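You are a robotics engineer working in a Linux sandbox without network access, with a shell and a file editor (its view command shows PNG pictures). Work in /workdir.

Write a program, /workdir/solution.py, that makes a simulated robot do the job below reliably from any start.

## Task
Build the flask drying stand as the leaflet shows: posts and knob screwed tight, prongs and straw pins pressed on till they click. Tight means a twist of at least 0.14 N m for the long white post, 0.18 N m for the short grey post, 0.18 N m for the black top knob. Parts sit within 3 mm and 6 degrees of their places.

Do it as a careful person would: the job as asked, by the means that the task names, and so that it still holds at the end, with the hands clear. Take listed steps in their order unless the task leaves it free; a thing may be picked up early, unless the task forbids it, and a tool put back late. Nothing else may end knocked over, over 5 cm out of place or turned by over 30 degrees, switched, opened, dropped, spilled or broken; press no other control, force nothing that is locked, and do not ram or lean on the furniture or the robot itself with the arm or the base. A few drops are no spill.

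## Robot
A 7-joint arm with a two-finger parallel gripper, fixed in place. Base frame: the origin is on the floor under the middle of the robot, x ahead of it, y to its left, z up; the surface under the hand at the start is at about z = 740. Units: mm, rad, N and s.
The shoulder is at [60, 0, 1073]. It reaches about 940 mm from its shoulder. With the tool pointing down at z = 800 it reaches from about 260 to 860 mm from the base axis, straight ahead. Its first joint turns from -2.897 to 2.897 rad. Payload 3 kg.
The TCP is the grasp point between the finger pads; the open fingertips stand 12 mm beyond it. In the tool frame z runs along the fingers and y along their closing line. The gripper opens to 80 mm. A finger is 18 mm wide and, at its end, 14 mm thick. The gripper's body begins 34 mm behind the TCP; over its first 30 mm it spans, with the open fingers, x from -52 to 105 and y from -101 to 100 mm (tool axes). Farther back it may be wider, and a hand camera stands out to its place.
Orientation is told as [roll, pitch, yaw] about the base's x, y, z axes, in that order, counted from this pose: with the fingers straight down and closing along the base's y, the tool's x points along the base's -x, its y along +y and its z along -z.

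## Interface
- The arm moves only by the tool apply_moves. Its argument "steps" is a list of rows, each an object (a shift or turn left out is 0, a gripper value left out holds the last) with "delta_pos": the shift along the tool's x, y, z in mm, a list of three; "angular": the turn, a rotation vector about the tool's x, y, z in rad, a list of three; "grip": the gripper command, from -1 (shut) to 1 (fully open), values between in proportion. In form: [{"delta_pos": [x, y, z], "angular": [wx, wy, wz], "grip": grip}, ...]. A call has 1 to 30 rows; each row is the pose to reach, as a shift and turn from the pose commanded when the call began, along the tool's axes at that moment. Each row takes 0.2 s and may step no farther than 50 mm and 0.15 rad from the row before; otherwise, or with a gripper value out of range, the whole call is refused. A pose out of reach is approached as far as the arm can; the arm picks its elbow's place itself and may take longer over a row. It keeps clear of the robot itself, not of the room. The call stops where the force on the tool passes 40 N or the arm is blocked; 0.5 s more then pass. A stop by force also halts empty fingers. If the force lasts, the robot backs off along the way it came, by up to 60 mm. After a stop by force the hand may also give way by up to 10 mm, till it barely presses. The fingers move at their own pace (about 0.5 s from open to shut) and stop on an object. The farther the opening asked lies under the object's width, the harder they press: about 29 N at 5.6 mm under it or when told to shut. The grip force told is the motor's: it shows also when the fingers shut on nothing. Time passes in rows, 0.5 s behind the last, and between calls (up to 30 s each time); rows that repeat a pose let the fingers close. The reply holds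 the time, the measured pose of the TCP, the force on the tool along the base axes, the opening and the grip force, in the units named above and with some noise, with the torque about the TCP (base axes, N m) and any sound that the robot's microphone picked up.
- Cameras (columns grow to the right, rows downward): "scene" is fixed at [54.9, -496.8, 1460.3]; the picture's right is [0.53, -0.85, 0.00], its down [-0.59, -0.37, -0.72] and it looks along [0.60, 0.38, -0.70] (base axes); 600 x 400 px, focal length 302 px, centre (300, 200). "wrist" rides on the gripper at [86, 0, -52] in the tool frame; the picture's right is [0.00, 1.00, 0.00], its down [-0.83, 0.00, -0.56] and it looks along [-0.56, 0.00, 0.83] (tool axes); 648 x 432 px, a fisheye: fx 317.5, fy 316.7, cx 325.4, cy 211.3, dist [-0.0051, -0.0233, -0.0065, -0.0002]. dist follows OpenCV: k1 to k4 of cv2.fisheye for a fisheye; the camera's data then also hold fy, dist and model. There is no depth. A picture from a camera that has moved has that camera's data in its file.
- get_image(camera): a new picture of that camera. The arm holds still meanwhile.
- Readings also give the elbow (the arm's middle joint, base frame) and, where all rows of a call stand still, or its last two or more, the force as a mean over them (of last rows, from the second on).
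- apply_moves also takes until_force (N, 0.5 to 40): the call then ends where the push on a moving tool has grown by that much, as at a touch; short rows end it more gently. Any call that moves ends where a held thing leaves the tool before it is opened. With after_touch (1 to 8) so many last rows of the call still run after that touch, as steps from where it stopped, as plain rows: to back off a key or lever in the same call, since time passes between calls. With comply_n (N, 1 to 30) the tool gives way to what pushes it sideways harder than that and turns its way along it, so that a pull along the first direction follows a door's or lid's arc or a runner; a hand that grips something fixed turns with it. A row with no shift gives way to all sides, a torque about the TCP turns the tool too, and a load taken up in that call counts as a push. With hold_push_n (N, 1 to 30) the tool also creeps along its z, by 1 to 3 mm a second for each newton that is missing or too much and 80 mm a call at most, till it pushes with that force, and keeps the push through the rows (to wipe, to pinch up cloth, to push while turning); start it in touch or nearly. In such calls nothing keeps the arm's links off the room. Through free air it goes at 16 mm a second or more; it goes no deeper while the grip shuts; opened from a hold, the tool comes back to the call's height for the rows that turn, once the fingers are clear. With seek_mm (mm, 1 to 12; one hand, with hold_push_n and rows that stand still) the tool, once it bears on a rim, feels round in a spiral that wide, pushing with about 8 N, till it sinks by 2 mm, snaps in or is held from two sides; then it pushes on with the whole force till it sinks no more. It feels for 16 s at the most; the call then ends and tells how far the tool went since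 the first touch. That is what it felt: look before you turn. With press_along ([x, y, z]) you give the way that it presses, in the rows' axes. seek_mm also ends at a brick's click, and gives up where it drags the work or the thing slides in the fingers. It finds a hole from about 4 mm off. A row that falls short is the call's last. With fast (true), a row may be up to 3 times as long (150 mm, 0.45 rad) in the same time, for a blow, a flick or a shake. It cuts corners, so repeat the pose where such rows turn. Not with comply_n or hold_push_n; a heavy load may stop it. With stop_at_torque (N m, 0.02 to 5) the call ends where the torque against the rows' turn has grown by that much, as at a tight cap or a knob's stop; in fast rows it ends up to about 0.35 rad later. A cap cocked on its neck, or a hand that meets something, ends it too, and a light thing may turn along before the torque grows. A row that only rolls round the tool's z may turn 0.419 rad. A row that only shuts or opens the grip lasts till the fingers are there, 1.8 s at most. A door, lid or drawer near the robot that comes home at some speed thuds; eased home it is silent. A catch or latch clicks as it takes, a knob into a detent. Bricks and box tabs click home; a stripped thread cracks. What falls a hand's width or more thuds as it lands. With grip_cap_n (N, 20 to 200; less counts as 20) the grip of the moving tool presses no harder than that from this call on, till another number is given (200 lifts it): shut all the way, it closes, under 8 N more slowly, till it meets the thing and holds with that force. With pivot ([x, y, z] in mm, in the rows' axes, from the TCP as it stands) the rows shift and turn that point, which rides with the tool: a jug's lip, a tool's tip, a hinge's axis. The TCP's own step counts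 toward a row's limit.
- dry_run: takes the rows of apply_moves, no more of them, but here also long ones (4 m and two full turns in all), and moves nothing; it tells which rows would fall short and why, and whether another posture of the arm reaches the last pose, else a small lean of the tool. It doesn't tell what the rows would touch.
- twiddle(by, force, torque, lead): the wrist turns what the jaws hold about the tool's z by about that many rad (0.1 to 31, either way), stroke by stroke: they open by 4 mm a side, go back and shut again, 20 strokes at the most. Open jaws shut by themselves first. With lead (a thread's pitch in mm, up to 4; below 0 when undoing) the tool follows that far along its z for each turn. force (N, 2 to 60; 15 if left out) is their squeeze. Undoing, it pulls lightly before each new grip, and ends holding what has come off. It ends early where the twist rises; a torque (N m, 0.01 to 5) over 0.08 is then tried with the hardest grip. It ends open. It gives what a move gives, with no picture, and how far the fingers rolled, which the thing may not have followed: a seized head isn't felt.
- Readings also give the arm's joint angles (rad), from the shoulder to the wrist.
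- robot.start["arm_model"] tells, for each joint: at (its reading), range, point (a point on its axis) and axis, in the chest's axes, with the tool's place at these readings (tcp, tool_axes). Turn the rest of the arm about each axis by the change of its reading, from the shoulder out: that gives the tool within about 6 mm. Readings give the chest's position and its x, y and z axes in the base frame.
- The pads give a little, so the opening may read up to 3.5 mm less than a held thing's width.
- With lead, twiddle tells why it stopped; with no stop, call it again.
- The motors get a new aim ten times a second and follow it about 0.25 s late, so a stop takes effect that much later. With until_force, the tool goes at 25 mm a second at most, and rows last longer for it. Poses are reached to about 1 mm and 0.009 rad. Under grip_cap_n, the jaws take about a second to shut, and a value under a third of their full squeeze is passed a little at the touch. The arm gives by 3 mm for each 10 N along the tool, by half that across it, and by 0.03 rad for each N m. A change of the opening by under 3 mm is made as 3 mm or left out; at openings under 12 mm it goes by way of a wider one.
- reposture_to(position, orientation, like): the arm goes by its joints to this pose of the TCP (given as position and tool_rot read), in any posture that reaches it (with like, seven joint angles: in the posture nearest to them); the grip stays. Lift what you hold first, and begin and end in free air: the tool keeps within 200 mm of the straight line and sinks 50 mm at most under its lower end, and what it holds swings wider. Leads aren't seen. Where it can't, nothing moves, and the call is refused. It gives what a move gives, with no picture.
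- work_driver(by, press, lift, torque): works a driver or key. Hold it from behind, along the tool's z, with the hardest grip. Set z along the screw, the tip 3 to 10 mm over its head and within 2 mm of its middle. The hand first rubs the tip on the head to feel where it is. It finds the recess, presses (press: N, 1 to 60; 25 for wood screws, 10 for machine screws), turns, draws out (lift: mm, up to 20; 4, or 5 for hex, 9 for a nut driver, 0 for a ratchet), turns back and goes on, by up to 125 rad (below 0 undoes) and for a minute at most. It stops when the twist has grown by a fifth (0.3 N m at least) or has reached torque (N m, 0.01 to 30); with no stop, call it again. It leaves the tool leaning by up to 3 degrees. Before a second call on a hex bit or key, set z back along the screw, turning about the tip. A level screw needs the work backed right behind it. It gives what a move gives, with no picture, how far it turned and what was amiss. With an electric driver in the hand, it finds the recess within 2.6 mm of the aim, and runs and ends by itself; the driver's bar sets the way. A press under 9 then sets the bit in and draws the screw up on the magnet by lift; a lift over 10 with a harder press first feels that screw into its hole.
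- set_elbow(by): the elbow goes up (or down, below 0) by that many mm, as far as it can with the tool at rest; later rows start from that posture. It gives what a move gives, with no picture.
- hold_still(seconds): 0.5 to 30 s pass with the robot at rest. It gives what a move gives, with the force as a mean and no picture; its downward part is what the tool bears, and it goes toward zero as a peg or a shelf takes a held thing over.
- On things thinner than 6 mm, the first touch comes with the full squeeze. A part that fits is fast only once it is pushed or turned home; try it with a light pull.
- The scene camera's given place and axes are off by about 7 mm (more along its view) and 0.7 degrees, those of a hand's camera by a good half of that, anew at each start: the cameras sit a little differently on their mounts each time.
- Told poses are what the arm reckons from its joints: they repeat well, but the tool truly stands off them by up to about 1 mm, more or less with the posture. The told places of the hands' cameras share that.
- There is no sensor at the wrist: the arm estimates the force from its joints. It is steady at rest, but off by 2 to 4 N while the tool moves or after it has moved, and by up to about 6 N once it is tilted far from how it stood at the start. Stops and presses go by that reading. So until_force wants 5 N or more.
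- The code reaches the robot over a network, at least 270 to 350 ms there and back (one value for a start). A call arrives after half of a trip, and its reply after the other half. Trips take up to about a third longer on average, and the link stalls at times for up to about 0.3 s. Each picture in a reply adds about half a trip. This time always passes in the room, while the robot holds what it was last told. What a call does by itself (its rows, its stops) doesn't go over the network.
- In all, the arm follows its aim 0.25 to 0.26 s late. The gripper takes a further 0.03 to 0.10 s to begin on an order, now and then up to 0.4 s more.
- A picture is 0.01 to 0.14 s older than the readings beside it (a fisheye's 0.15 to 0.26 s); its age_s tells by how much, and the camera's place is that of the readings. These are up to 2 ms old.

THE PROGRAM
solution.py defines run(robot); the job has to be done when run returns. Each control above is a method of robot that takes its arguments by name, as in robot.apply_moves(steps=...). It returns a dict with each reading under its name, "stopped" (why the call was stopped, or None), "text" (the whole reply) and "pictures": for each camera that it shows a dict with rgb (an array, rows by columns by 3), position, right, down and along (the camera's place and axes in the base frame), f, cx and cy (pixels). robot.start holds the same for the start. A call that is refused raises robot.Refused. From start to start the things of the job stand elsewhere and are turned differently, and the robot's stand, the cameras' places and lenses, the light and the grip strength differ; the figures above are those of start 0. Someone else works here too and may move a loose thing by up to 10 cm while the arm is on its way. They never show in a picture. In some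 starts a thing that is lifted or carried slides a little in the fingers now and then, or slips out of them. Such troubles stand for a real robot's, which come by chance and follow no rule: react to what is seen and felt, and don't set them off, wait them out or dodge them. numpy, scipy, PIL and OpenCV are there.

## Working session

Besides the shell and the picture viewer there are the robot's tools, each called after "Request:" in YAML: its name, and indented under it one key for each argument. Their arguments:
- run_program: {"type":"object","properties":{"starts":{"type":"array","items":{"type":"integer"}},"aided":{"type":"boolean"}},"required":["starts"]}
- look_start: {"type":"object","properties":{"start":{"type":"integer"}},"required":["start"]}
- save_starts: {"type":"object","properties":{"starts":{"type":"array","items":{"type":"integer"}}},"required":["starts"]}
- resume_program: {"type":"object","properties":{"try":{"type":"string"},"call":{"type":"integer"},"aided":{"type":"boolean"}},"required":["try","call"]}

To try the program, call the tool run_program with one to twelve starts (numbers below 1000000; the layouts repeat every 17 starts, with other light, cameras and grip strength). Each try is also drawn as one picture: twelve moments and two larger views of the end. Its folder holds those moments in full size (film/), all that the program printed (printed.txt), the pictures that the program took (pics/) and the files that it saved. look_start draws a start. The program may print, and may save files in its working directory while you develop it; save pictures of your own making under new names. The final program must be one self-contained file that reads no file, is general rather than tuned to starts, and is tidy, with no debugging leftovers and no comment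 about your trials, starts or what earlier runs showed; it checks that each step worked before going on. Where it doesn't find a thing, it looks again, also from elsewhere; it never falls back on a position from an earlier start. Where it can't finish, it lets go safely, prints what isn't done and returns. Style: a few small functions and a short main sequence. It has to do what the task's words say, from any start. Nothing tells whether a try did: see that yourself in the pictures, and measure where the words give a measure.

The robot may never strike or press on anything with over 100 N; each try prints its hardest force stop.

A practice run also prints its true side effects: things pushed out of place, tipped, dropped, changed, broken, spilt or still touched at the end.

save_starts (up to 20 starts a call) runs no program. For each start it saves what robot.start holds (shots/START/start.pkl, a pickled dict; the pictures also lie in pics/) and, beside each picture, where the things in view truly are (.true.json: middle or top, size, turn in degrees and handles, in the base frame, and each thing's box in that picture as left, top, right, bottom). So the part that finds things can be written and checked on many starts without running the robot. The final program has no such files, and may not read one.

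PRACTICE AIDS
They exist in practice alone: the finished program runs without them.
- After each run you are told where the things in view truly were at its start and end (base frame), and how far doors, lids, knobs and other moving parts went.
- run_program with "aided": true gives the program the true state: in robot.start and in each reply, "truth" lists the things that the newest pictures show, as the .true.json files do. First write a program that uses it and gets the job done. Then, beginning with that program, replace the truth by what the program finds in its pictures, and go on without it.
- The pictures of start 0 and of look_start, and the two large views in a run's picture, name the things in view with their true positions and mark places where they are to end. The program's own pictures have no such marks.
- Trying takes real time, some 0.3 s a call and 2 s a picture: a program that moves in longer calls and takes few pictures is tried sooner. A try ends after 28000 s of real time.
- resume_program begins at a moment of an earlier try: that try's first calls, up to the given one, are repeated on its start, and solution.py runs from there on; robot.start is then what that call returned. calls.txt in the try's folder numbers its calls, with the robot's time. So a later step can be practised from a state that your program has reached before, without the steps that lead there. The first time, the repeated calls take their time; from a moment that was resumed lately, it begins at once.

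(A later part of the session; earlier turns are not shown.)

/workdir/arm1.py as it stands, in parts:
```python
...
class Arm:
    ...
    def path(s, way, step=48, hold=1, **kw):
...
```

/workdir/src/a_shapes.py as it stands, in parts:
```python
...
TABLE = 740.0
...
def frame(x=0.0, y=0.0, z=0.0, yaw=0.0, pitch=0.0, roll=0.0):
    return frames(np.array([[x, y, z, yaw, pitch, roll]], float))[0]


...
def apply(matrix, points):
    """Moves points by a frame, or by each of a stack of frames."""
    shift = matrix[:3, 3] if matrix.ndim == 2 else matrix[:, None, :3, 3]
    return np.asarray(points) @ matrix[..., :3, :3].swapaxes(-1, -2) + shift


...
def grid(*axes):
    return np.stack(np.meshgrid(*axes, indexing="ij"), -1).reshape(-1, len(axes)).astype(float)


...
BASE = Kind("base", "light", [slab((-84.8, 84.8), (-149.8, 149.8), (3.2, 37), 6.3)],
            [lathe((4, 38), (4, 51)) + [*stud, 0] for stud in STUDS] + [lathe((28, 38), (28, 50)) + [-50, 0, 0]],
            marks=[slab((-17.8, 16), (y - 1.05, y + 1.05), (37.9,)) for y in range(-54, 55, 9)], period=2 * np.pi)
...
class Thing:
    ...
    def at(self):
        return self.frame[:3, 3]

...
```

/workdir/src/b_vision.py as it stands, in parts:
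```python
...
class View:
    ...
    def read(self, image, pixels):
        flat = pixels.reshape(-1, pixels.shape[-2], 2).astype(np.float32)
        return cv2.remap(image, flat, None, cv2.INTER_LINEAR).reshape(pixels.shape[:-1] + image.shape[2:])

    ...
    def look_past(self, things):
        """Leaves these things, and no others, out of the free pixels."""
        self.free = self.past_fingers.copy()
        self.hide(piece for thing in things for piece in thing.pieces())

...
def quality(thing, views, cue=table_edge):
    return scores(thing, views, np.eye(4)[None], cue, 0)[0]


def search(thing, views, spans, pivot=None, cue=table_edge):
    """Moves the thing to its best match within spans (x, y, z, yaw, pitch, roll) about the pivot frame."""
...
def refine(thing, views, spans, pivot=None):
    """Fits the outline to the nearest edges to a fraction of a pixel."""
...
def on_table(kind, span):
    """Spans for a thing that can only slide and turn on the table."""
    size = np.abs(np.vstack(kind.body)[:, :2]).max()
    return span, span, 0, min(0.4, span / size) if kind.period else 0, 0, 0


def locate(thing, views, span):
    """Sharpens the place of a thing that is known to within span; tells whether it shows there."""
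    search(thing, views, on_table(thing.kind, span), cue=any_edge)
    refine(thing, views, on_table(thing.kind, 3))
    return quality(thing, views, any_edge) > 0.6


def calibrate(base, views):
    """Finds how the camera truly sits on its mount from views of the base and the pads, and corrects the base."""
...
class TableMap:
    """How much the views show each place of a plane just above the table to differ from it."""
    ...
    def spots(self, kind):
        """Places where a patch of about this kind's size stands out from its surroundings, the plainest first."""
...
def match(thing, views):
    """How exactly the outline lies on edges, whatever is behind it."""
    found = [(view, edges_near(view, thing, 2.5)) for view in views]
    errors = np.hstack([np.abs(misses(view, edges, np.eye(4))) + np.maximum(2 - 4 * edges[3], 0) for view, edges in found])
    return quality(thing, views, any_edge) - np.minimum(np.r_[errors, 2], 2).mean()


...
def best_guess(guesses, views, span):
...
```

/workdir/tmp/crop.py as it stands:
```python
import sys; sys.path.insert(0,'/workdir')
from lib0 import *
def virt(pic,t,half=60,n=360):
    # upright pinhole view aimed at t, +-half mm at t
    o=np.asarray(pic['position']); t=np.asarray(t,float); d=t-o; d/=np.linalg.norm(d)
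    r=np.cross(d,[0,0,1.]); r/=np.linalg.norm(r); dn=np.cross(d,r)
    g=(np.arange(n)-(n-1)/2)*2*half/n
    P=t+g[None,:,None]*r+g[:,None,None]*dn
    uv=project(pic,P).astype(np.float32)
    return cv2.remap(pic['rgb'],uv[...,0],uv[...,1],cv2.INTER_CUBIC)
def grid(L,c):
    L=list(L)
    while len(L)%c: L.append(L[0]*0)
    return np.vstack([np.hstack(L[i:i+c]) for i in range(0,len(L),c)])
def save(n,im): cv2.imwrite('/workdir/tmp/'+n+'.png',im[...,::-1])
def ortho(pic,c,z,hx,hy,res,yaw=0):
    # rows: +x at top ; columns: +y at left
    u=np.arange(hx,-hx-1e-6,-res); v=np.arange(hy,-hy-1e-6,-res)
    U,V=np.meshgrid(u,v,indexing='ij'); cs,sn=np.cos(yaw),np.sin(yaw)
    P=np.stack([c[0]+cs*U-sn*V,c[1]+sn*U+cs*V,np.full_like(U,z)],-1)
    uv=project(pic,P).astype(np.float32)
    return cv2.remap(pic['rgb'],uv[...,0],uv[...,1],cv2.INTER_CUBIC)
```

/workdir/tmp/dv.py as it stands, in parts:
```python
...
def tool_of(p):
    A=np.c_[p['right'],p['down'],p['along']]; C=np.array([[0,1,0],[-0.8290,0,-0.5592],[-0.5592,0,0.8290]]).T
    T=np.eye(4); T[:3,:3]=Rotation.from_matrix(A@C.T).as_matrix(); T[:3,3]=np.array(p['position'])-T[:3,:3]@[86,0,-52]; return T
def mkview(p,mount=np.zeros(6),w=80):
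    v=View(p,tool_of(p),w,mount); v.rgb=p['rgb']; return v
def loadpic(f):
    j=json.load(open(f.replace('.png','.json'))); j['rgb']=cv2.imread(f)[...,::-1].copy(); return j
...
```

```bash
cd /workdir; cat src/f_steps.py
```

```text
# ---------------------------------------------------------------- moving parts about

def raised(pose, by):
    return pose + [0, 0, by, 0, 0]


def pick_up(arm, bench, move):
    thing, pick = move.thing, move.pick
    arm.jaws(opening_for(thing.kind))
    arm.travel(raised(pick, 120), Room(bench.without()))
    for lift in (120, 45):
        if lift < 120:
            arm.move(raised(pick, lift), stride=20)
        before = heading(thing.frame)
        bench.confirm(arm.look(), thing)
        pick = grips(thing, move.style, [pick[3] + wrap(heading(thing.frame) - before)])[0]
    arm.move(raised(pick, 12), stride=12)
    arm.settle(pick)
    arm.jaws(0)
    hold = np.linalg.inv(arm.tool) @ thing.frame
    hold[1, 3] -= apply(hold, thing.kind.grip)[1]
    if not arm.grips(thing.kind):
        raise Trouble(f"the fingers did not get the {thing.kind.name}")
    bench.loose.remove(thing)
    arm.held = Thing(thing.kind, hold)
    arm.move(raised(pick, 15), stride=8)


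def see_held(arm, view):
    """Corrects where the held part sits in the fingers; tells whether it sits well enough to be fitted."""
    view.look_past([])
    kind, taken, about = arm.held.kind, arm.tool @ arm.held.frame, frame(*arm.pose[:4])
    steady, slid = Thing(kind, taken), Thing(kind, frame(z=-8) @ taken)
    if kind.period:
        search(steady, [view], on_table(kind, 3), about, any_edge)
        refine(steady, [view], on_table(kind, 1.5), about)
    else:
        refine(steady, [view], (0, 1.5, 1.5, 0, 0, 0), view.sight(steady.at))
    search(slid, [view], (2, 1, 9, 0, 0, 0), about, any_edge)
    refine(slid, [view], (1.5, 1, 3, 0.03 * bool(kind.period), 0.02, 0), about)
    seen = slid if quality(slid, [view], any_edge) > max(quality(steady, [view], any_edge) + 0.08, 0.65) else steady
    arm.held.frame = np.linalg.inv(arm.tool) @ seen.frame
    sunk = np.linalg.norm(seen.at - taken[:3, 3])
    return arm.grips(kind) and quality(seen, [view], any_edge) > 0.35 and sunk < (2.5 if kind is TRAY else 7)


def set_aside(arm, bench, place):
    """Stands the held part on the table."""
    arm.travel(raised(place, 30), Room(bench.without()))
    spot = apply(tool_frame(place), arm.held.at)
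    see_held(arm, arm.look())
    place = holding(arm.held.frame, [*spot[:2], TABLE], [place[3]])[0]
    arm.move(raised(place, 15), stride=12)
    arm.advance(raised(place, -1))
    standing = arm.tool @ arm.held.frame
    bench.loose.append(Thing(arm.held.kind, frame(*standing[:2, 3], TABLE, heading(standing))))
    arm.release()
    arm.move(raised(arm.pose, np.vstack(bench.loose[-1].pieces())[:, 2].max() + 25 - arm.pose[2]), stride=12)


def make_way(arm, bench, things, plan, waiting=()):
    """A move that plan finds for one of the things, after parking whatever hinders it; or None."""
    for _ in range(6 if len(waiting) < 3 else 0):
        move = next(filter(None, (plan(thing, Room(bench.without(thing))) for thing in things)), None)
        if move:
            return move
        move = next(filter(None, (plan(thing, Room(bench.fixed())) for thing in things)), None)
        hindering = [other for other in bench.loose if move and other is not move.thing and move.hindered_by(other)]
        if not hindering:
            return None
        park(arm, bench, hindering[0], (*waiting, move))
        things = [thing for thing in things if thing in bench.loose]


def rake_in(arm, bench, thing, waiting):
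    """Draws a fallen part toward the robot with the shut fingers, if there is room for that."""
    move = make_way(arm, bench, [thing], plan_rake, waiting)
    if move:
        arm.jaws(0)
        arm.travel(raised(move.pick, 50), Room(bench.without()))
        arm.advance(move.pick, stride=4)
        arm.advance(move.place, stride=4)


def park(arm, bench, thing, waiting=()):
    """Moves a part to a free place, out of the way of the moves that are waiting."""
    def plan(part, room):
        places = [place for place in bench.free_places(part) if not any(move.passes(place) for move in waiting)]
        period = part.kind.period if part.kind.upright else 0
        return plan_move(part, room, places, Room(bench.without(part)), period, UPWARD, STYLES)

    move = make_way(arm, bench, [thing], plan, waiting)
    if not move:
        if thing.kind.upright:
            rake_in(arm, bench, thing, waiting)
        raise Trouble(f"the {thing.kind.name} cannot be picked up where it was found")
    pick_up(arm, bench, move)
    set_aside(arm, bench, move.place)


def stand_up(arm, bench):
    """Stands up the parts that have fallen over; one that lies awkwardly for that is first laid down afresh."""
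    def plan(part, room):
        return plan_stand_up(part, room, bench.free_places(part, part.kind.upright.kind), Room(bench.without(part)))

    for _ in range(12):
        if not bench.lying():
            return
        move = make_way(arm, bench, bench.lying(), plan)
        if not move:
            park(arm, bench, bench.lying()[0])
            continue
        arm.travel(raised(move.pick, 100), Room(bench.without()))
        if move.thing.kind is FALLEN[CUP] and not shows_mouth(move.thing.as_part(), arm.look()):
            move.thing.frame = move.thing.frame @ frame(yaw=np.pi)
            continue
        pick_up(arm, bench, move)
        arm.held = arm.held.as_part()
        set_aside(arm, bench, move.place)
    raise Trouble("a fallen part cannot be stood up")


def clear_the_way(arm, bench):
    """Parks the parts that stand in the tray's way, or that the growing stand would shut in."""
    for thing in list(bench.loose):
        if thing.kind is TRAY or thing not in bench.loose:
            continue
        turn = max(k for k, step in enumerate(STEPS) if step.kind is thing.kind)
        later = Room([bench.base, bench.leaflet] + bench.fitted(STEPS[:turn]))
        picks = (later.ranked(grips(thing, style, azimuth(thing.at) + YAWS), UPWARD, opening_for(thing.kind)) for style in STYLES)
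        if bench.in_lane(apply(thing.frame, thing.kind.skin)).any() or not any(gap > 10 for found in picks for gap, _ in found):
            park(arm, bench, thing)


def fetch(arm, bench, step):
    """Picks up a part for the step in a grip that suits its seat; returns the tool's yaw at the seat."""
    def plan(part, room):
        return plan_move(part, room, [goal], room, step.kind.period, step.way(bench.base), styles)

    goal = bench.base.frame @ step.seat
    styles = [style for style in STYLES if abs(style[0]) <= step.lean and not style[1]]
    for _ in range(4):
        parts = sorted((thing for thing in bench.loose if thing.kind is step.kind), key=lambda t: np.linalg.norm(t.at - goal[:3, 3]))
        if not parts:
            raise Trouble(f"no {step.kind.name} is to be seen")
        move = make_way(arm, bench, parts, plan)
        if move:
            pick_up(arm, bench, move)
            return move.place[3]
        park(arm, bench, next(thing for thing in bench.loose if thing.kind is step.kind))
    raise Trouble(f"no grip on the {step.kind.name} suits its seat")


def seated(arm, bench, step, yaw):
    """The tool's pose, near this yaw, with the held part on its seat."""
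    goal = bench.base.frame @ step.seat
    if step.kind.period:
        yaw = min(yaws_for(arm.held.frame, goal, step.kind.period), key=lambda other: abs(other - yaw))
    return holding(arm.held.frame, goal[:3, 3], [yaw])[0]


def line_up(arm, bench, step, yaw):
    """Brings the held part just before its seat by sight; returns the tool's pose with the part seated."""
    entry = seated(arm, bench, step, yaw) + step.entry(bench.base)
    arm.travel(raised(entry, max(25, TABLE + 150 - entry[2])), Room(bench.without()))
    for close in (False, True):
        if close:
            arm.move(seated(arm, bench, step, yaw) + step.entry(bench.base), stride=14)
        view = arm.look()
        if not see_held(arm, view):
            raise Trouble(f"the {step.kind.name} slid in the fingers")
        view.look_past(bench.loose + bench.fitted(bench.done) + [Thing(step.kind, arm.tool @ arm.held.frame)])
        if step.kind is not TRAY and not locate(bench.base, [view], 7):
            raise Trouble("the base is not where it was")
    seat = seated(arm, bench, step, yaw)
    arm.settle(seat + step.entry(bench.base))
    return seat


# ---------------------------------------------------------------- fitting

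LEAD = 1.25            # of the threads


def engage(arm, step, seat, coax=0):
    """Lowers the part over its stud; where it lands on the rim, tries again a little to each side."""
    for k in range(18):
        aim = seat + np.sqrt(k) * np.array([np.cos(2.4 * k), np.sin(2.4 * k), 0, 0, 0])
        if k:
            arm.move(np.r_[arm.pose[:2], seat[2] + step.guide + 3, seat[3:]], stride=4)
            arm.settle(raised(aim, step.guide + 3))
        arm.advance(raised(aim, -1.5))
        if (arm.press(coax) if coax else arm.pose[2]) - seat[2] < step.guide - 3.5:
            return
    raise Trouble(f"the {step.kind.name} does not go on")


def slide_in(arm, step, seat):
    """Pushes the tray into its slot; where it catches, tries again from higher up, as it may droop, or from one side.

    Its tab passes under the slot's roof only when it lies flat, so the push ends low and is finished with a fresh grip.
    """
    way = np.r_[seat[:2] - arm.pose[:2], 0, 0, 0]
    across, beyond = unit(np.array([-way[1], way[0]])), raised(seat, -3) + 0.04 * way
    for side, up in ((0, 0), (0, 3), (0, 6), (0, 9), (1.5, 0), (-1.5, 0), (0, -2.5)):
        entry = seat - way + np.r_[side * across, up, 0, 0]
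        arm.settle(entry)
        arm.advance(beyond, force=7, stride=4)
        if np.linalg.norm(arm.pose[:2] - seat[:2]) < 5:
            arm.jaws(opening_for(TRAY))
            arm.jaws(0)
            return arm.advance(np.r_[beyond[:2], arm.pose[2] - 1, arm.pose[3:]], force=7)
        arm.move(entry, stride=10)
    raise Trouble("the tray does not go into its slot")


def put_on(arm, step, seat):
    engage(arm, step, seat)
    for _ in range(4):
        if arm.pose[2] - seat[2] < 1.5 or arm.press(10) - seat[2] < 3.5:
            return
    raise Trouble(f"the {step.kind.name} sticks on its way down")


def push_on(arm, step, seat):
    engage(arm, step, seat, coax=16)
    if arm.press(24) - seat[2] > 3:
        raise Trouble(f"the {step.kind.name} does not go home")


def click_on(arm, step, seat):
    arm.clicked = False
    engage(arm, step, seat)
    for force in (16, 22, 26, 30):
        if not arm.clicked:
            arm.press(force)
    if not arm.clicked:
        raise Trouble(f"the {step.kind.name} does not click")
    arm.press(16)


def screw_on(arm, step, seat):
    """Turns the part home stroke by stroke, till the thread is used up and stroke after stroke ends on a firm twist."""
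    engage(arm, step, seat, coax=6)
    axis, height, turns, firm = (arm.tool @ arm.held.frame)[:2, 3], arm.pose[2], 0, 0
    arm.release()
    arm.settle(np.r_[axis, height, arm.pose[3], 0])
    for _ in range(24):
        arm.roll(-3.2 - arm.reply["joint angles"][6])
        arm.settle(np.r_[axis, max(height - LEAD * turns, seat[2]), arm.pose[3], 0])
        arm.jaws(0)
        if not arm.grips(step.kind):
            raise Trouble(f"the {step.kind.name} came off its thread")
        before = arm.pose[3]
        firm = firm + 1 if arm.roll(1.6 if firm else 4.7, lead=LEAD, stop_at_torque=0.25) else 0
        turns += (before - arm.pose[3]) / (2 * np.pi)
        tight = firm >= (2 if turns > step.turns + 0.2 else 6)
        if tight:
            arm.roll(0.7)
        arm.jaws(opening_for(step.kind))
        if tight:
            return
    raise Trouble(f"the {step.kind.name} does not get tight")


@dataclass(eq=False)
class Step:
    kind: Kind
    seat: np.ndarray      # in the base's frame
    fit: object
    guide: float          # how far before its seat the part meets its stud or slot
    lean: float           # the most that the tool may lean while fitting it
    turns: float = 0      # of its thread

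    def entry(self, base):
        back = -base.frame[:3, 0] if self.fit is slide_in else np.array([0, 0, 1])
        return np.r_[(self.guide + 4) * back, 0, 0]

    def way(self, base):
        return np.vstack([np.outer((0.1, 0.5), self.entry(base)), self.entry(base) + UPWARD])


PATIENCE = 5           # setbacks in a row
PRONGS = [(45, -112), (45, 112), (-45, -112), (-45, 112)]
STEPS = [Step(TRAY, frame(-29, 0, 10), slide_in, 114, 0.3),
         Step(LONG_POST, frame(40, 0, 38), screw_on, 12, 0, turns=3),
         Step(DISH, frame(40, 0, 116), put_on, 32, 0.45),
         Step(GREY_POST, frame(40, 0, 136), screw_on, 12, 0, turns=3),
         Step(HANGER, frame(40, 0, 188, 0.03), put_on, 32, 0.45),
         Step(KNOB, frame(40, 0, 208), screw_on, 12, 0, turns=6),
         Step(CUP, frame(-50, 0, 38), put_on, 12, 0.6),
         *[Step(PIN, frame(-58, v, 38), click_on, 13, 0.45) for v in (-56, 56)],
         *[Step(PRONG, frame(u, v, 38), click_on, 13.5, 0.6) for u, v in PRONGS],
         *[Step(TIP, frame(u, v, 166), push_on, 11, 0.6) for u, v in PRONGS]]


def carry_out(arm, bench, step):
    if step.kind is TRAY:
        clear_the_way(arm, bench)
    yaw = fetch(arm, bench, step)
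    step.fit(arm, step, line_up(arm, bench, step, yaw))
    if arm.held:
        arm.release()
    bench.done.append(step)
    arm.move(raised(arm.pose, 55), stride=20)


def recover(arm, bench):
    """Frees the hand, standing a held part on the table, and lifts it clear."""
    if not arm.held:
        arm.jaws(max(arm.opening, min(arm.reply["grip_width"] + 18, 80)))
    arm.move(raised(arm.pose, 55), stride=20)
    if arm.held:
        goals = bench.free_places(Thing(arm.held.kind, arm.tool @ arm.held.frame))
        places = placings(arm.held, goals, Room(bench.without()))
        if not places:
            raise Trouble(f"there is no room to put the {arm.held.kind.name} down")
        set_aside(arm, bench, places[0][1])


def build(arm, bench):
    """Carries out the steps in order. After any trouble it frees the hand, looks afresh and stands up what has fallen;
    as a last resort it goes on with the parts that still stand.
    """
    find_base(arm, bench)
    setbacks = 0
    while len(bench.done) < len(STEPS) and setbacks <= PATIENCE:
        try:
            if setbacks or not bench.table:
                recover(arm, bench)
                take_stock(arm, bench)
                if setbacks < PATIENCE:
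                    stand_up(arm, bench)
            carry_out(arm, bench, STEPS[len(bench.done)])
            setbacks = 0
        except Trouble as trouble:
            print(f"Setback: {trouble}.")
            setbacks += 1
    if not setbacks:
        inspect(arm, bench)


def withdraw(arm, bench):
    for _ in range(3):
        try:
            recover(arm, bench)
            return arm.go_home()
        except (Trouble, arm.robot.Refused) as trouble:
            print(f"Setback: {trouble}.")


def run(robot):
    arm, bench = Arm(robot), Bench()
    try:
        build(arm, bench)
    except (Trouble, robot.Refused) as trouble:
        print(f"Stopped: {trouble}.")
    withdraw(arm, bench)
    left = [step.kind.name for step in STEPS if step not in bench.done]
    print(f"Not done: {', '.join(left)}." if left else "The stand is built.")
```

```bash
cd /workdir; ls runs | tail -20; cat tmp/dv.py; cat tmp/mkres; cat tmp/sub.py; cat src/z_dev.py
```

```text
049_start93
049_start94
049_start95
049_start96
049_start97
049_start98
049_start99
050_start95
051_start102
051_start103
051_start104
051_start105
051_start106
051_start107
051_start108
051_start109
051_start110
051_start111
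051_start112
051_start113
import sys,pickle,json,glob,importlib,os
sys.path.insert(0,'/workdir/tmp')
src=''.join(open(f).read() for f in sorted(glob.glob('/workdir/src/[a-y]_*.py')))
exec(compile(src,'all','exec'))
from crop import save, grid as tile
from st import truth
np.set_printoptions(precision=2,suppress=True,linewidth=200)
def tool_of(p):
    A=np.c_[p['right'],p['down'],p['along']]; C=np.array([[0,1,0],[-0.8290,0,-0.5592],[-0.5592,0,0.8290]]).T
    T=np.eye(4); T[:3,:3]=Rotation.from_matrix(A@C.T).as_matrix(); T[:3,3]=np.array(p['position'])-T[:3,:3]@[86,0,-52]; return T
def mkview(p,mount=np.zeros(6),w=80):
    v=View(p,tool_of(p),w,mount); v.rgb=p['rgb']; return v
def loadpic(f):
    j=json.load(open(f.replace('.png','.json'))); j['rgb']=cv2.imread(f)[...,::-1].copy(); return j
def zoom(v,things,n=420,half=None,edges=False):
    P=np.vstack(things[0].pieces()[:len(things[0].kind.body)]); uv=v.project(P); c=(uv.min(0)+uv.max(0))/2; half=half or (uv.max(0)-uv.min(0)).max()/2*1.25+4
    s=n/2/half; M=np.array([[-s,0,n/2+s*c[0]],[0,-s,n/2+s*c[1]]])
    im=cv2.warpAffine(v.rgb,M,(n,n),flags=cv2.INTER_CUBIC)
    for t in things:
        p,nn,m=v.outline(t,half/25)
        for q in v.project(p): cv2.circle(im,tuple(np.round((M@[*q,1])*16).astype(int)),18,(255,0,0),-1,cv2.LINE_AA,4)
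    return im
def overlay(v,things):
    im=v.rgb.copy(); im[v.free==0]//=2
    for t in things:
        for q in v.project(v.outline(t)[0]): 
            x,y=np.round(q).astype(int)
            if 0<=x<648 and 0<=y<432: im[y,x]=(255,0,0)
    return im[::-1,::-1].copy()
from scipy.spatial import cKDTree
def measure(v,t,reach=2.5):
    p,n,px,w=edges_near(v,t,reach); k=w>0.5; return px[k],n[k]
def icp(v,t,obs):
    px,n0=obs
    if not len(px): return np.zeros(0)
    p,n,m=v.outline(t,1); uv=v.project(p); d,i=cKDTree(np.c_[uv,3*n]).query(np.c_[px,3*n0]); return np.clip(((uv[i]-px)*n[i]).sum(1),-4,4)
def survey_of(s):
    m=np.load(f'/workdir/tmp/m{s}.npy'); P=pickle.load(open(f'/workdir/runs/011_start{s}/P.pkl','rb'))
    return [mkview(p,m[:6]) for p in P],Thing(BASE,frame(m[6],m[7],740,m[8]))

NAMES={'green prong tip':TIP,'brush cup':CUP,'green lid dish':DISH,'flask prong':PRONG,'straw pin':PIN,'long white post':LONG_POST,'short grey post':GREY_POST,'white drip tray':TRAY,'black top knob':KNOB,'seal hanger':HANGER}
DBG=[]
K={k.name:k for k in PARTS+(BASE,LEAFLET)}; K.update({k.name+'_':f for k,f in FALLEN.items()})
def world(s): return [Thing(K[n],f) for n,f in pickle.load(open(f'/workdir/tmp/w{s}.pkl','rb'))]
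def topview(W,title='',extra=None,sc=0.55):
    im=np.full((int(760*sc),int(1200*sc),3),255,np.uint8); c=W[0].at
    px=lambda P:np.c_[(c[1]+600-P[:,1])*sc,(c[0]+280-P[:,0])*sc].astype(np.int32)
    col={'light':(150,150,150),'black':(0,0,0),'grey':(90,90,90),'green':(40,130,60),'lime':(100,230,0),'orange':(255,130,0)}
    for t in W:
        for p in t.pieces(): cv2.fillConvexPoly(im,cv2.convexHull(px(p)),(80,80,255) if t.kind is PRONG else (220,220,160) if t.kind is LEAFLET else col[t.kind.colour])
    if extra is not None:
        for q in px(extra): cv2.circle(im,tuple(q),0,(255,0,0))
    cv2.circle(im,tuple(px(SHOULDER[None])[0]),int(795*sc),(255,0,0)); cv2.putText(im,title,(5,20),0,0.6,(0,0,0)); return im
CAL={**pickle.load(open('/workdir/tmp/cal0.pkl','rb')),**pickle.load(open('/workdir/tmp/cal1.pkl','rb'))}
def snaps(run,by=None,pics=None):
    d=f'/workdir/runs/{run}'; F=sorted([f for f in glob.glob(d+'/pics/*.png') if not f.endswith('000_scene.png')],key=lambda f:int(os.path.basename(f).split('_')[0])); mk=lambda L:[Thing(K[n],f.copy()) for n,f in L]
    for s in pickle.load(open(d+'/snaps.pkl','rb')):
        if by and s['by'] not in by: continue
        if pics is not None and s['pic'] not in pics: continue
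        if run in CAL:
            off=np.array([0,0,CAL[run][1][2,3]-740]); s=dict(s,mount=CAL[run][0],offset=off,tool=frame(*-off)@s['tool'])
        p=loadpic(F[s['pic']]); p['position']=p['position']-s['offset']; v=View(p,s['tool'],s['w'],s['mount']); v.rgb=p['rgb']
        s=dict(s,fixed=mk(s['fixed']),loose=mk(s['loose']),held=(mk(s['held']) or [None])[0]); s['view']=v
        yield s
#!/usr/bin/env python
# mkres run pic [done] : solution.py that goes on from the state of that snapshot
import sys,pickle,glob,numpy as np
S=[s for s in pickle.load(open(f'/workdir/runs/{sys.argv[1]}/snaps.pkl','rb')) if s['pic']<=int(sys.argv[2])][-1]
done=int(sys.argv[3]) if len(sys.argv)>3 else S['done']
src=''.join(open(f).read() for f in sorted(glob.glob('/workdir/src/[a-z]_*.py')))
src+=f'''
def find_base(arm, bench):
    arm.mount, arm.offset = np.array({S['mount'].tolist()}), np.array({S['offset'].tolist()})
    arm.note(arm.reply, np.eye(4))
    bench.base, bench.leaflet = Thing(BASE, np.array({S['fixed'][0][1].tolist()})), Thing(LEAFLET, np.array({S['fixed'][1][1].tolist()}))
    bench.done = STEPS[:{done}]; bench.table = True
    try: recover(arm, bench); take_stock(arm, bench); stand_up(arm, bench)
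    except Trouble as t: print('first', t)
'''
for f in sys.argv[4:]: src+=open(f).read()
open('/workdir/solution.py','w').write(src); print('done',done)
def sub(p,*pairs):
    p='/workdir/src/'+p; s=open(p).read()
    for a,b in pairs:
        assert s.count(a)==1,(p,a,s.count(a))
        s=s.replace(a,b)
    open(p,'w').write(s)


# DEV ONLY
import time as _time, traceback as _tb
_log = open("log.txt", "w"); _state = {"n": 0, "pics": 0}
np.set_printoptions(precision=2, suppress=True, linewidth=200)
def LOG(*a):
    print(f"[{_state['n']:4d} p{_state['pics']:3d} t{_state.get('t', 0):6.1f}]", *a, file=_log); _log.flush()
LAST = [None]
class _Spy:
    def __init__(self, robot): self._r = robot; self.start = robot.start; self.Refused = robot.Refused
    def __getattr__(self, name):
        f = getattr(self._r, name)
        def call(**k):
            r = f(**k); LAST[0] = r; _state['n'] += 1; _state['t'] = r.get('time', _state.get('t', 0))
            if name == 'get_image': _state['pics'] += 1; LOG('    pic')
            else:
                heard = r['text'][r['text'].find('heard'):].split('\n')[0] if 'heard' in r['text'] else ''
                LOG('    ', name[:5], len(k.get('steps', [])), {a: b for a, b in k.items() if a not in ('steps', 'press_along')} or '', np.array(r['position']), np.array(r['tool_rot']), 'F', np.array(r['force']).round(0), 'Tz', r['wrist_torque'][2], 'w', r['grip_width'], 'j', np.array(r['joint angles']), r['stopped'] or '', heard)
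            return r
        return call
def _wrap(name, show):
    f = globals()[name]
    def g(*a, **k):
        LOG('>', name, show(*a, **k))
        try: r = f(*a, **k)
        except Trouble as e: LOG('!', name, e); raise
        if name in ('see_held', 'line_up', 'fetch'): LOG('<', name, r, a[0].held.frame[:3, 3] if a[0].held else '')
        if name == 'take_stock':
            LOG('< base', a[1].base.at, heading(a[1].base.frame), 'leaflet', a[1].leaflet.at, 'mount', a[0].mount, a[0].offset)
            for t in a[1].loose: LOG('<  ', t.kind.name, 'LYING' * bool(t.kind.upright), t.at, round(heading(t.frame), 2))
        if name == 'carry_out': a[0].look()
        if name == 'line_up': LOG('< base', a[1].base.at, round(heading(a[1].base.frame), 4))
        return r
    globals()[name] = g
_wrap('carry_out', lambda arm, b, s: (STEPS.index(s), s.kind.name))
_wrap('pick_up', lambda arm, b, m: (m.thing.kind.name, m.thing.at, m.style, m.pick, m.place, round(m.gap)))
for _n in ('set_aside', 'see_held', 'line_up', 'engage', 'recover', 'take_stock', 'fetch', 'stand_up'):
    _wrap(_n, lambda *a, **k: '')
import pickle as _pk
_B = []; _snaps = []
_binit = Bench.__init__
def _bi(self): _binit(self); _B.append(self)
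Bench.__init__ = _bi
_look = Arm.look
def _lk(self):
    import sys
    v = _look(self); b = _B[0]; fr = sys._getframe(1)
    dump = lambda ts: [(t.kind.name + '_' * bool(t.kind.upright), t.frame.copy()) for t in ts if t]
    tgt = fr.f_locals.get('thing')
    _snaps.append(dict(pic=_state['pics'], by=fr.f_code.co_name, tool=self.tool.copy(), w=self.reply['grip_width'], mount=self.mount.copy(), offset=self.offset.copy(), held=dump([self.held]),
                       fixed=dump(b.fixed() if b.leaflet else []), loose=dump(b.loose), target=b.loose.index(tgt) if tgt in b.loose else None, done=len(b.done)))
    _pk.dump(_snaps, open('snaps.pkl', 'wb'))
    return v
Arm.look = _lk
_confirm = Bench.confirm
def _cf(self, view, target=None):
    try: _confirm(self, view, target)
    except Trouble as e:
        LOG('! confirm', e)
        if not LENIENT: raise
    if target: LOG('< target', target.at, round(heading(target.frame), 3))
Bench.confirm = _cf
LENIENT = False
_run = run
def run(robot):
    try: _run(_Spy(robot))
    except Exception: LOG(_tb.format_exc()); print('CRASH')
    LOG('cpu', _time.process_time())
```

```bash
cd /workdir/runs; for s in 112 113 108; do ls 051_start$s; cat 051_start$s/printed.txt | tail -40; ls 051_start$s/pics/*.png | wc -l; done; head -c 1500 051_start112/calls.txt
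```

```text
calls.txt
film
film.png
pics
printed.txt
solution.py
Setback: the brush cup is not where it was.
Setback: the straw pin slid in the fingers.
Setback: the prong tip slipped out of the fingers.
Setback: the prong tip cannot be picked up where it was found.
Setback: the prong tip cannot be picked up where it was found.
Setback: the prong tip cannot be picked up where it was found.
Setback: the prong tip cannot be picked up where it was found.
Setback: no prong tip is to be seen.
Setback: the prong tip cannot be picked up where it was found.
Setback: the prong tip cannot be picked up where it was found.
Setback: the prong tip cannot be picked up where it was found.
Setback: the prong tip cannot be picked up where it was found.
Setback: no prong tip is to be seen.
Not done: prong tip.
183
calls.txt
film
film.png
pics
printed.txt
solution.py
Setback: the long white post slipped out of the fingers.
Setback: no long white post is to be seen.
Setback: no long white post is to be seen.
Setback: no long white post is to be seen.
Setback: no long white post is to be seen.
Setback: no long white post is to be seen.
Not done: long white post, lid dish, short grey post, seal hanger, top knob, brush cup, straw pin, straw pin, flask prong, flask prong, flask prong, flask prong, prong tip, prong tip, prong tip, prong tip.
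126
calls.txt
film
film.png
pics
printed.txt
solution.py
Not done: flask prong, flask prong.
104
1 0.9 s apply_moves
2 5.1 s apply_moves
3 5.4 s get_image
4 8.2 s apply_moves
5 8.6 s get_image
6 11.4 s apply_moves
7 11.7 s get_image
8 13.7 s apply_moves
9 14.0 s get_image
10 16.8 s apply_moves
11 17.1 s get_image
12 19.8 s apply_moves
13 20.1 s get_image
14 26.7 s apply_moves
15 27.0 s get_image
16 30.7 s apply_moves
17 31.0 s get_image
18 36.4 s apply_moves
19 37.5 s apply_moves
20 37.8 s get_image
21 41.2 s apply_moves
22 41.5 s get_image
23 45.8 s apply_moves
24 47.5 s apply_moves
25 50.7 s apply_moves
26 51.7 s apply_moves
27 54.4 s apply_moves
28 54.7 s get_image
29 57.5 s apply_moves
30 57.8 s get_image
31 60.6 s apply_moves
32 60.9 s get_image
33 62.9 s apply_moves
34 63.2 s get_image
35 66.2 s apply_moves
36 66.5 s get_image
37 69.4 s apply_moves
38 69.7 s get_image
39 101.6 s apply_moves
40 106.8 s apply_moves
41 107.2 s get_image
42 109.4 s apply_moves
43 109.7 s get_image
44 111.7 s apply_moves
45 112.9 s apply_moves
46 114.1 s apply_moves
47 115.6 s apply_moves
48 119.1 s apply_moves
49 119.4 s get_image
50 121.0 s apply_moves
51 123.9 s apply_moves
52 125.1 s apply_moves
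53 127.0 s apply_moves
54 128.7 s apply_moves
55 132.1 s apply_moves
56 133.7 s set_elbow
57 134.1 s get_image
58 136.2 s apply_moves
59 136.5 s get_image
60 138.6 s apply_moves
61 139.8 s apply_moves
62 141.1 s apply_moves
63 142.5 s apply_moves
64 145.8 s apply_moves
65 146.1 s get_image
66 147.7 s apply_moves
67 150.8 s apply_moves
68 152.0 s apply_moves
69 153.6 s apply_moves
70 157.0 s 
```

View /workdir/runs/051_start112/film.png

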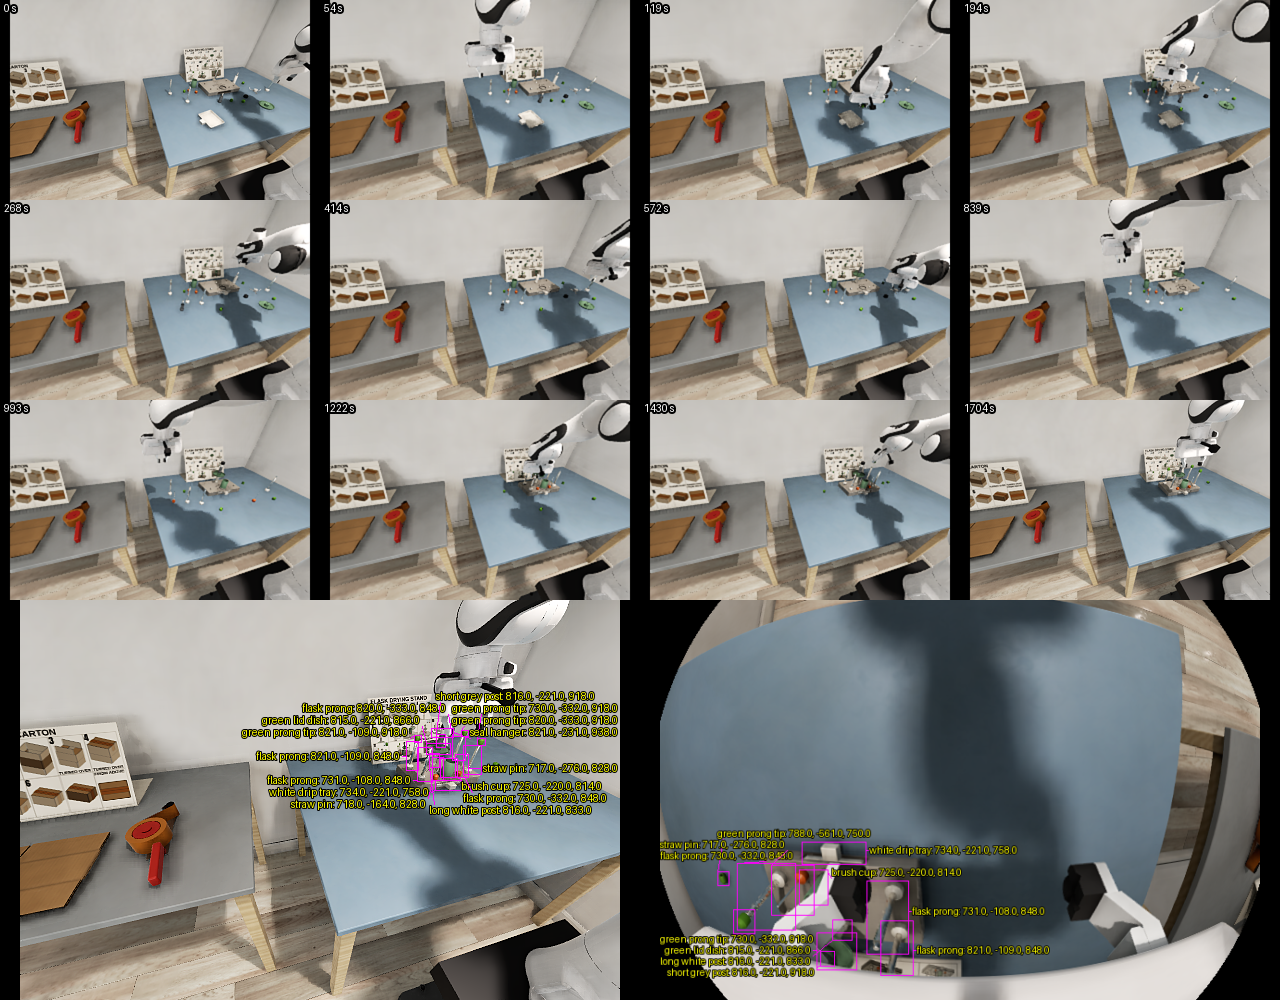

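View /workdir/runs/051_start113/film.png

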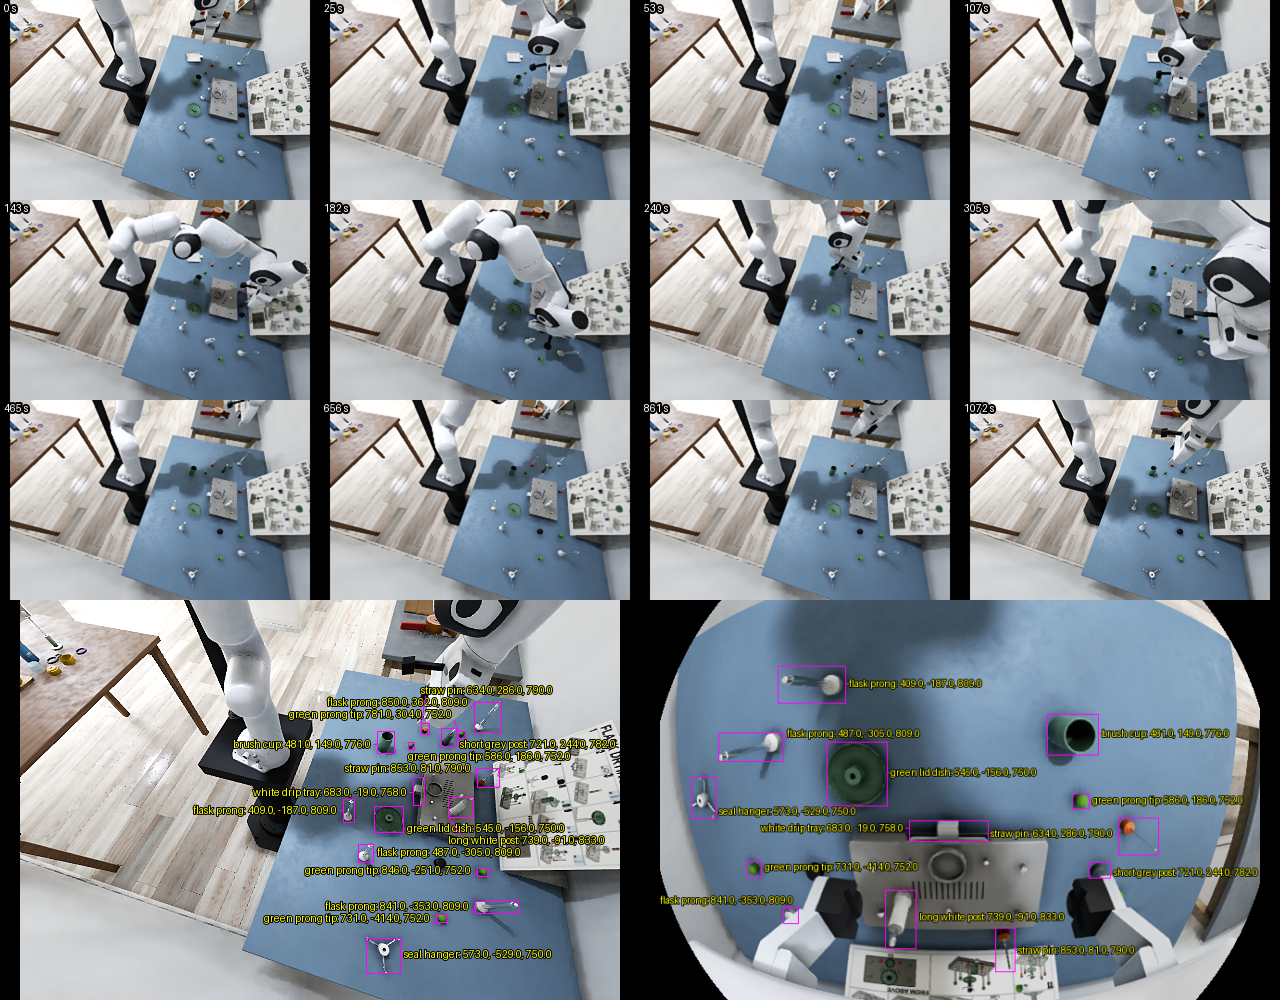

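```bash
cd /workdir/tmp; ls ../runs/051_start113/pics | head -8; tail -5 ../runs/051_start113/calls.txt; cat > t40.py <<'E'
exec(open('dv.py').read())
import time
def files(run): return sorted([f for f in glob.glob(f'/workdir/runs/{run}/pics/*.png') if not f.endswith('000_scene.png')],key=lambda f:int(os.path.basename(f).split('_')[0]))
def calib(run):
    F=files(run); views=[mkview(loadpic(f)) for f in F[1:11]]
    base=best_guess([Thing(BASE, frame(*spot[:2], TABLE)) for spot in TableMap(views[:6], 38).spots(BASE)[:3]],views[:6],60)
    mount=calibrate(base,views); off=np.array([0,0,base.at[2]-TABLE]); base.at[2]=TABLE
    return base,mount,off
def load(run,ks,mount,off,w=80):
    F=files(run); out=[]
    for k in ks:
        p=loadpic(F[k]); p['position']=np.array(p['position'])-off; out.append(mkview(p,mount,w))
    return out
if __name__=='__main__':
    for run in ('051_start113','051_start108'):
        b,m,o=calib(run); print(b.at,m,o); pickle.dump((b.frame,m,o),open(f'c_{run}.pkl','wb'))
    F=files('051_start113')
    for k,f in enumerate(F): print(k,os.path.basename(f),tool_of(loadpic(f))[:3,3].round())
E
python t40.py | head -60
```

```text
000_scene.json
000_scene.png
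000_wrist.json
000_wrist.png
003_wrist.json
003_wrist.png
006_wrist.json
006_wrist.png
334 1035.4 s apply_moves
335 1035.7 s get_image
336 1066.9 s apply_moves
337 1068.6 s apply_moves
338 1071.4 s apply_moves
[723.95 -19.6  740.  ] [-2.01  1.11 -1.69  0.    0.01  0.  ] [0.   0.   1.88]
[773.33 -71.1  740.  ] [ 0.41  0.8  -3.02 -0.    0.   -0.  ] [0.   0.   1.93]
0 000_wrist.png [ 485.  209. 1022.]
1 003_wrist.png [ 499.  330. 1081.]
2 006_wrist.png [ 520.    1. 1081.]
3 008_wrist.png [ 500. -329. 1081.]
4 011_wrist.png [ 660. -330. 1081.]
5 013_wrist.png [ 680.    1. 1081.]
6 016_wrist.png [ 660.  330. 1081.]
7 019_wrist.png [653. -20. 971.]
8 021_wrist.png [724. -20. 971.]
9 025_wrist.png [723. -19. 972.]
10 027_wrist.png [723. -20. 926.]
11 036_wrist.png [ 500.  332. 1082.]
12 038_wrist.png [ 520.    1. 1082.]
13 041_wrist.png [ 500. -329. 1082.]
14 043_wrist.png [ 660. -329. 1082.]
15 046_wrist.png [ 680.    1. 1082.]
16 048_wrist.png [ 660.  330. 1082.]
17 052_wrist.png [587. -50. 980.]
18 055_wrist.png [587. -48. 905.]
19 062_wrist.png [ 408. -187.  891.]
20 071_wrist.png [858. -29. 915.]
21 073_wrist.png [858. -30. 840.]
22 081_wrist.png [720. 245. 825.]
23 089_wrist.png [ 854. -107.  878.]
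24 091_wrist.png [ 855. -107.  803.]
25 099_wrist.png [ 720. -259.  788.]
26 107_wrist.png [525.  76. 922.]
27 109_wrist.png [526.  76. 847.]
28 116_wrist.png [480. 149. 832.]
29 126_wrist.png [532. 352. 879.]
30 128_wrist.png [532. 352. 804.]
31 136_wrist.png [509. -18. 892.]
32 138_wrist.png [508. -18. 769.]
33 153_wrist.png [ 649. -339.  941.]
34 155_wrist.png [ 649. -339.  866.]
35 167_wrist.png [ 502.  331. 1080.]
36 169_wrist.png [ 522.    2. 1082.]
37 171_wrist.png [ 502. -330. 1081.]
38 174_wrist.png [ 659. -329. 1082.]
39 176_wrist.png [ 677.    1. 1083.]
40 178_wrist.png [ 657.  330. 1082.]
41 181_wrist.png [ 549.  459. 1062.]
42 183_wrist.png [ 571.  131. 1061.]
43 185_wrist.png [ 552. -199. 1061.]
44 187_wrist.png [ 710. -198. 1062.]
45 189_wrist.png [ 728.  131. 1063.]
46 191_wrist.png [ 692.  450. 1063.]
47 194_wrist.png [ 551.  200. 1061.]
48 196_wrist.png [ 571. -129. 1062.]
49 198_wrist.png [ 551. -459. 1061.]
50 200_wrist.png [ 694. -448. 1063.]
51 202_wrist.png [ 728. -129. 1062.]
52 204_wrist.png [ 707.  201. 1063.]
53 211_wrist.png [ 498.  331. 1082.]
54 213_wrist.png [ 521.    0. 1081.]
55 215_wrist.png [ 501. -329. 1082.]
56 217_wrist.png [ 660. -328. 1082.]
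57 219_wrist.png [ 678.    2. 1083.]
```

```bash
cd /workdir/tmp; nproc; cat > t41.py <<'E'
exec(open('t40.py').read().replace("__name__=='__main__'","False"))
def guess3(spot, kind, views):
    span = max(0.8 * kind.radius, 22 if kind.upright else 16)
    yaws = np.arange(0, kind.period, 1.4 * on_table(kind, span)[3]) if kind.period else [0]
    gs=[Thing(kind, frame(*spot, yaw)) for yaw in yaws]
    for g in gs: search(g,views,on_table(kind,span),cue=any_edge)
    g=max(gs,key=lambda g:quality(g,views,any_edge)); refine(g,views,on_table(kind,3)); return g
run='051_start113'; bf,m,o=pickle.load(open(f'c_{run}.pkl','rb')); base=Thing(BASE,bf)
views=load(run,[36,39,42,45,48,51],m,o)
locate(base,views,20); print(base.at)
for v in views: v.look_past([])
spots = apply(base.frame, grid(np.linspace(-64, 64, 5), np.linspace(-128, 128, 9), [38]))
kind=K[sys.argv[1]]
t=time.time(); G=[guess3(s,kind,views) for s in spots]
G.sort(key=lambda g:-match(g,views))
print(sys.argv[1],round(time.time()-t),[(g.at.round(),round(match(g,views),2),round(quality(g,views,any_edge),2)) for g in G[:4]])
E
for k in "long white post" "long white post_" "short grey post" "short grey post_" "top knob" "top knob_" "prong tip" "prong tip_" "straw pin" "straw pin_" "flask prong" "flask prong_" "brush cup" "lid dish" "seal hanger"; do echo "$k"; done | xargs -d '\n' -P 4 -n1 python t41.py
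```

```text
2
[723.82 -19.58 740.  ]
long white post 12 [(array([738., -91., 778.]), np.float64(0.58), np.float64(0.88)), (array([738., -91., 778.]), np.float64(0.58), np.float64(0.88)), (array([738., -91., 778.]), np.float64(0.58), np.float64(0.88)), (array([738., -91., 778.]), np.float64(0.56), np.float64(0.87))]
[723.82 -19.58 740.  ]
short grey post 12 [(array([738., -91., 778.]), np.float64(0.35), np.float64(0.83)), (array([738., -91., 778.]), np.float64(0.35), np.float64(0.83)), (array([738., -91., 778.]), np.float64(0.33), np.float64(0.83)), (array([738., -91., 778.]), np.float64(0.33), np.float64(0.83))]
[723.82 -19.58 740.  ]
top knob 8 [(array([713.,  -6., 778.]), np.float64(-0.35), np.float64(0.65)), (array([714., -32., 778.]), np.float64(-0.36), np.float64(0.64)), (array([713.,  -6., 778.]), np.float64(-0.36), np.float64(0.64)), (array([714., -27., 778.]), np.float64(-0.39), np.float64(0.66))]
[723.82 -19.58 740.  ]
prong tip 8 [(array([712., -22., 778.]), np.float64(-0.29), np.float64(0.67)), (array([712., -19., 778.]), np.float64(-0.36), np.float64(0.66)), (array([716., -30., 778.]), np.float64(-0.36), np.float64(0.64)), (array([708., -30., 778.]), np.float64(-0.39), np.float64(0.64))]
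[723.82 -19.58 740.  ]
top knob_ 76 [(array([711., -20., 778.]), np.float64(-0.1), np.float64(0.68)), (array([711., -16., 778.]), np.float64(-0.1), np.float64(0.68)), (array([711., -24., 778.]), np.float64(-0.17), np.float64(0.68)), (array([709., -23., 778.]), np.float64(-0.33), np.float64(0.65))]
[723.82 -19.58 740.  ]
prong tip_ 59 [(array([716., -17., 778.]), np.float64(-0.25), np.float64(0.71)), (array([715., -16., 778.]), np.float64(-0.26), np.float64(0.7)), (array([715., -30., 778.]), np.float64(-0.3), np.float64(0.67)), (array([710., -33., 778.]), np.float64(-0.32), np.float64(0.68))]
[723.82 -19.58 740.  ]
straw pin 7 [(array([713., -10., 778.]), np.float64(-0.23), np.float64(0.69)), (array([713., -28., 778.]), np.float64(-0.24), np.float64(0.68)), (array([718.,  16., 778.]), np.float64(-0.29), np.float64(0.64)), (array([735., -92., 778.]), np.float64(-0.36), np.float64(0.6))]
[723.82 -19.58 740.  ]
flask prong 7 [(array([739., -91., 778.]), np.float64(0.01), np.float64(0.8)), (array([739., -92., 778.]), np.float64(-0.01), np.float64(0.79)), (array([739., -92., 778.]), np.float64(-0.03), np.float64(0.79)), (array([739., -92., 778.]), np.float64(-0.04), np.float64(0.79))]
[723.82 -19.58 740.  ]
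short grey post_ 165 [(array([673., -20., 778.]), np.float64(-0.36), np.float64(0.62)), (array([673., -20., 778.]), np.float64(-0.36), np.float64(0.62)), (array([667., -18., 778.]), np.float64(-0.41), np.float64(0.61)), (array([673., -18., 778.]), np.float64(-0.45), np.float64(0.62))]
[723.82 -19.58 740.  ]
brush cup 7 [(array([674., -20., 778.]), np.float64(-0.33), np.float64(0.62)), (array([674., -19., 778.]), np.float64(-0.35), np.float64(0.63)), (array([676., -24., 778.]), np.float64(-0.59), np.float64(0.57)), (array([664., -14., 778.]), np.float64(-0.65), np.float64(0.52))]
[723.82 -19.58 740.  ]
lid dish 11 [(array([652.,  -6., 778.]), np.float64(-0.69), np.float64(0.49)), (array([652.,  -6., 778.]), np.float64(-0.69), np.float64(0.5)), (array([652.,  -6., 778.]), np.float64(-0.69), np.float64(0.5)), (array([652.,  -6., 778.]), np.float64(-0.69), np.float64(0.5))]
[723.82 -19.58 740.  ]
long white post_ 256 [(array([678., -18., 778.]), np.float64(-0.42), np.float64(0.6)), (array([678., -18., 778.]), np.float64(-0.43), np.float64(0.6)), (array([728., -75., 778.]), np.float64(-0.51), np.float64(0.6)), (array([728., -75., 778.]), np.float64(-0.51), np.float64(0.6))]
[723.82 -19.58 740.  ]
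seal hanger 71 [(array([711., -40., 778.]), np.float64(-0.6), np.float64(0.56)), (array([711., -40., 778.]), np.float64(-0.6), np.float64(0.55)), (array([711., -40., 778.]), np.float64(-0.61), np.float64(0.55)), (array([711., -40., 778.]), np.float64(-0.61), np.float64(0.55))]
[723.82 -19.58 740.  ]
straw pin_ 174 [(array([732., -86., 778.]), np.float64(-0.46), np.float64(0.6)), (array([721., -63., 778.]), np.float64(-0.48), np.float64(0.62)), (array([732., -86., 778.]), np.float64(-0.48), np.float64(0.61)), (array([720., -67., 778.]), np.float64(-0.49), np.float64(0.62))]
[723.82 -19.58 740.  ]
flask prong_ 245 [(array([629., -15., 778.]), np.float64(-0.49), np.float64(0.61)), (array([630.,  13., 778.]), np.float64(-0.5), np.float64(0.57)), (array([630., -14., 778.]), np.float64(-0.5), np.float64(0.62)), (array([630., -30., 778.]), np.float64(-0.54), np.float64(0.62))]
```

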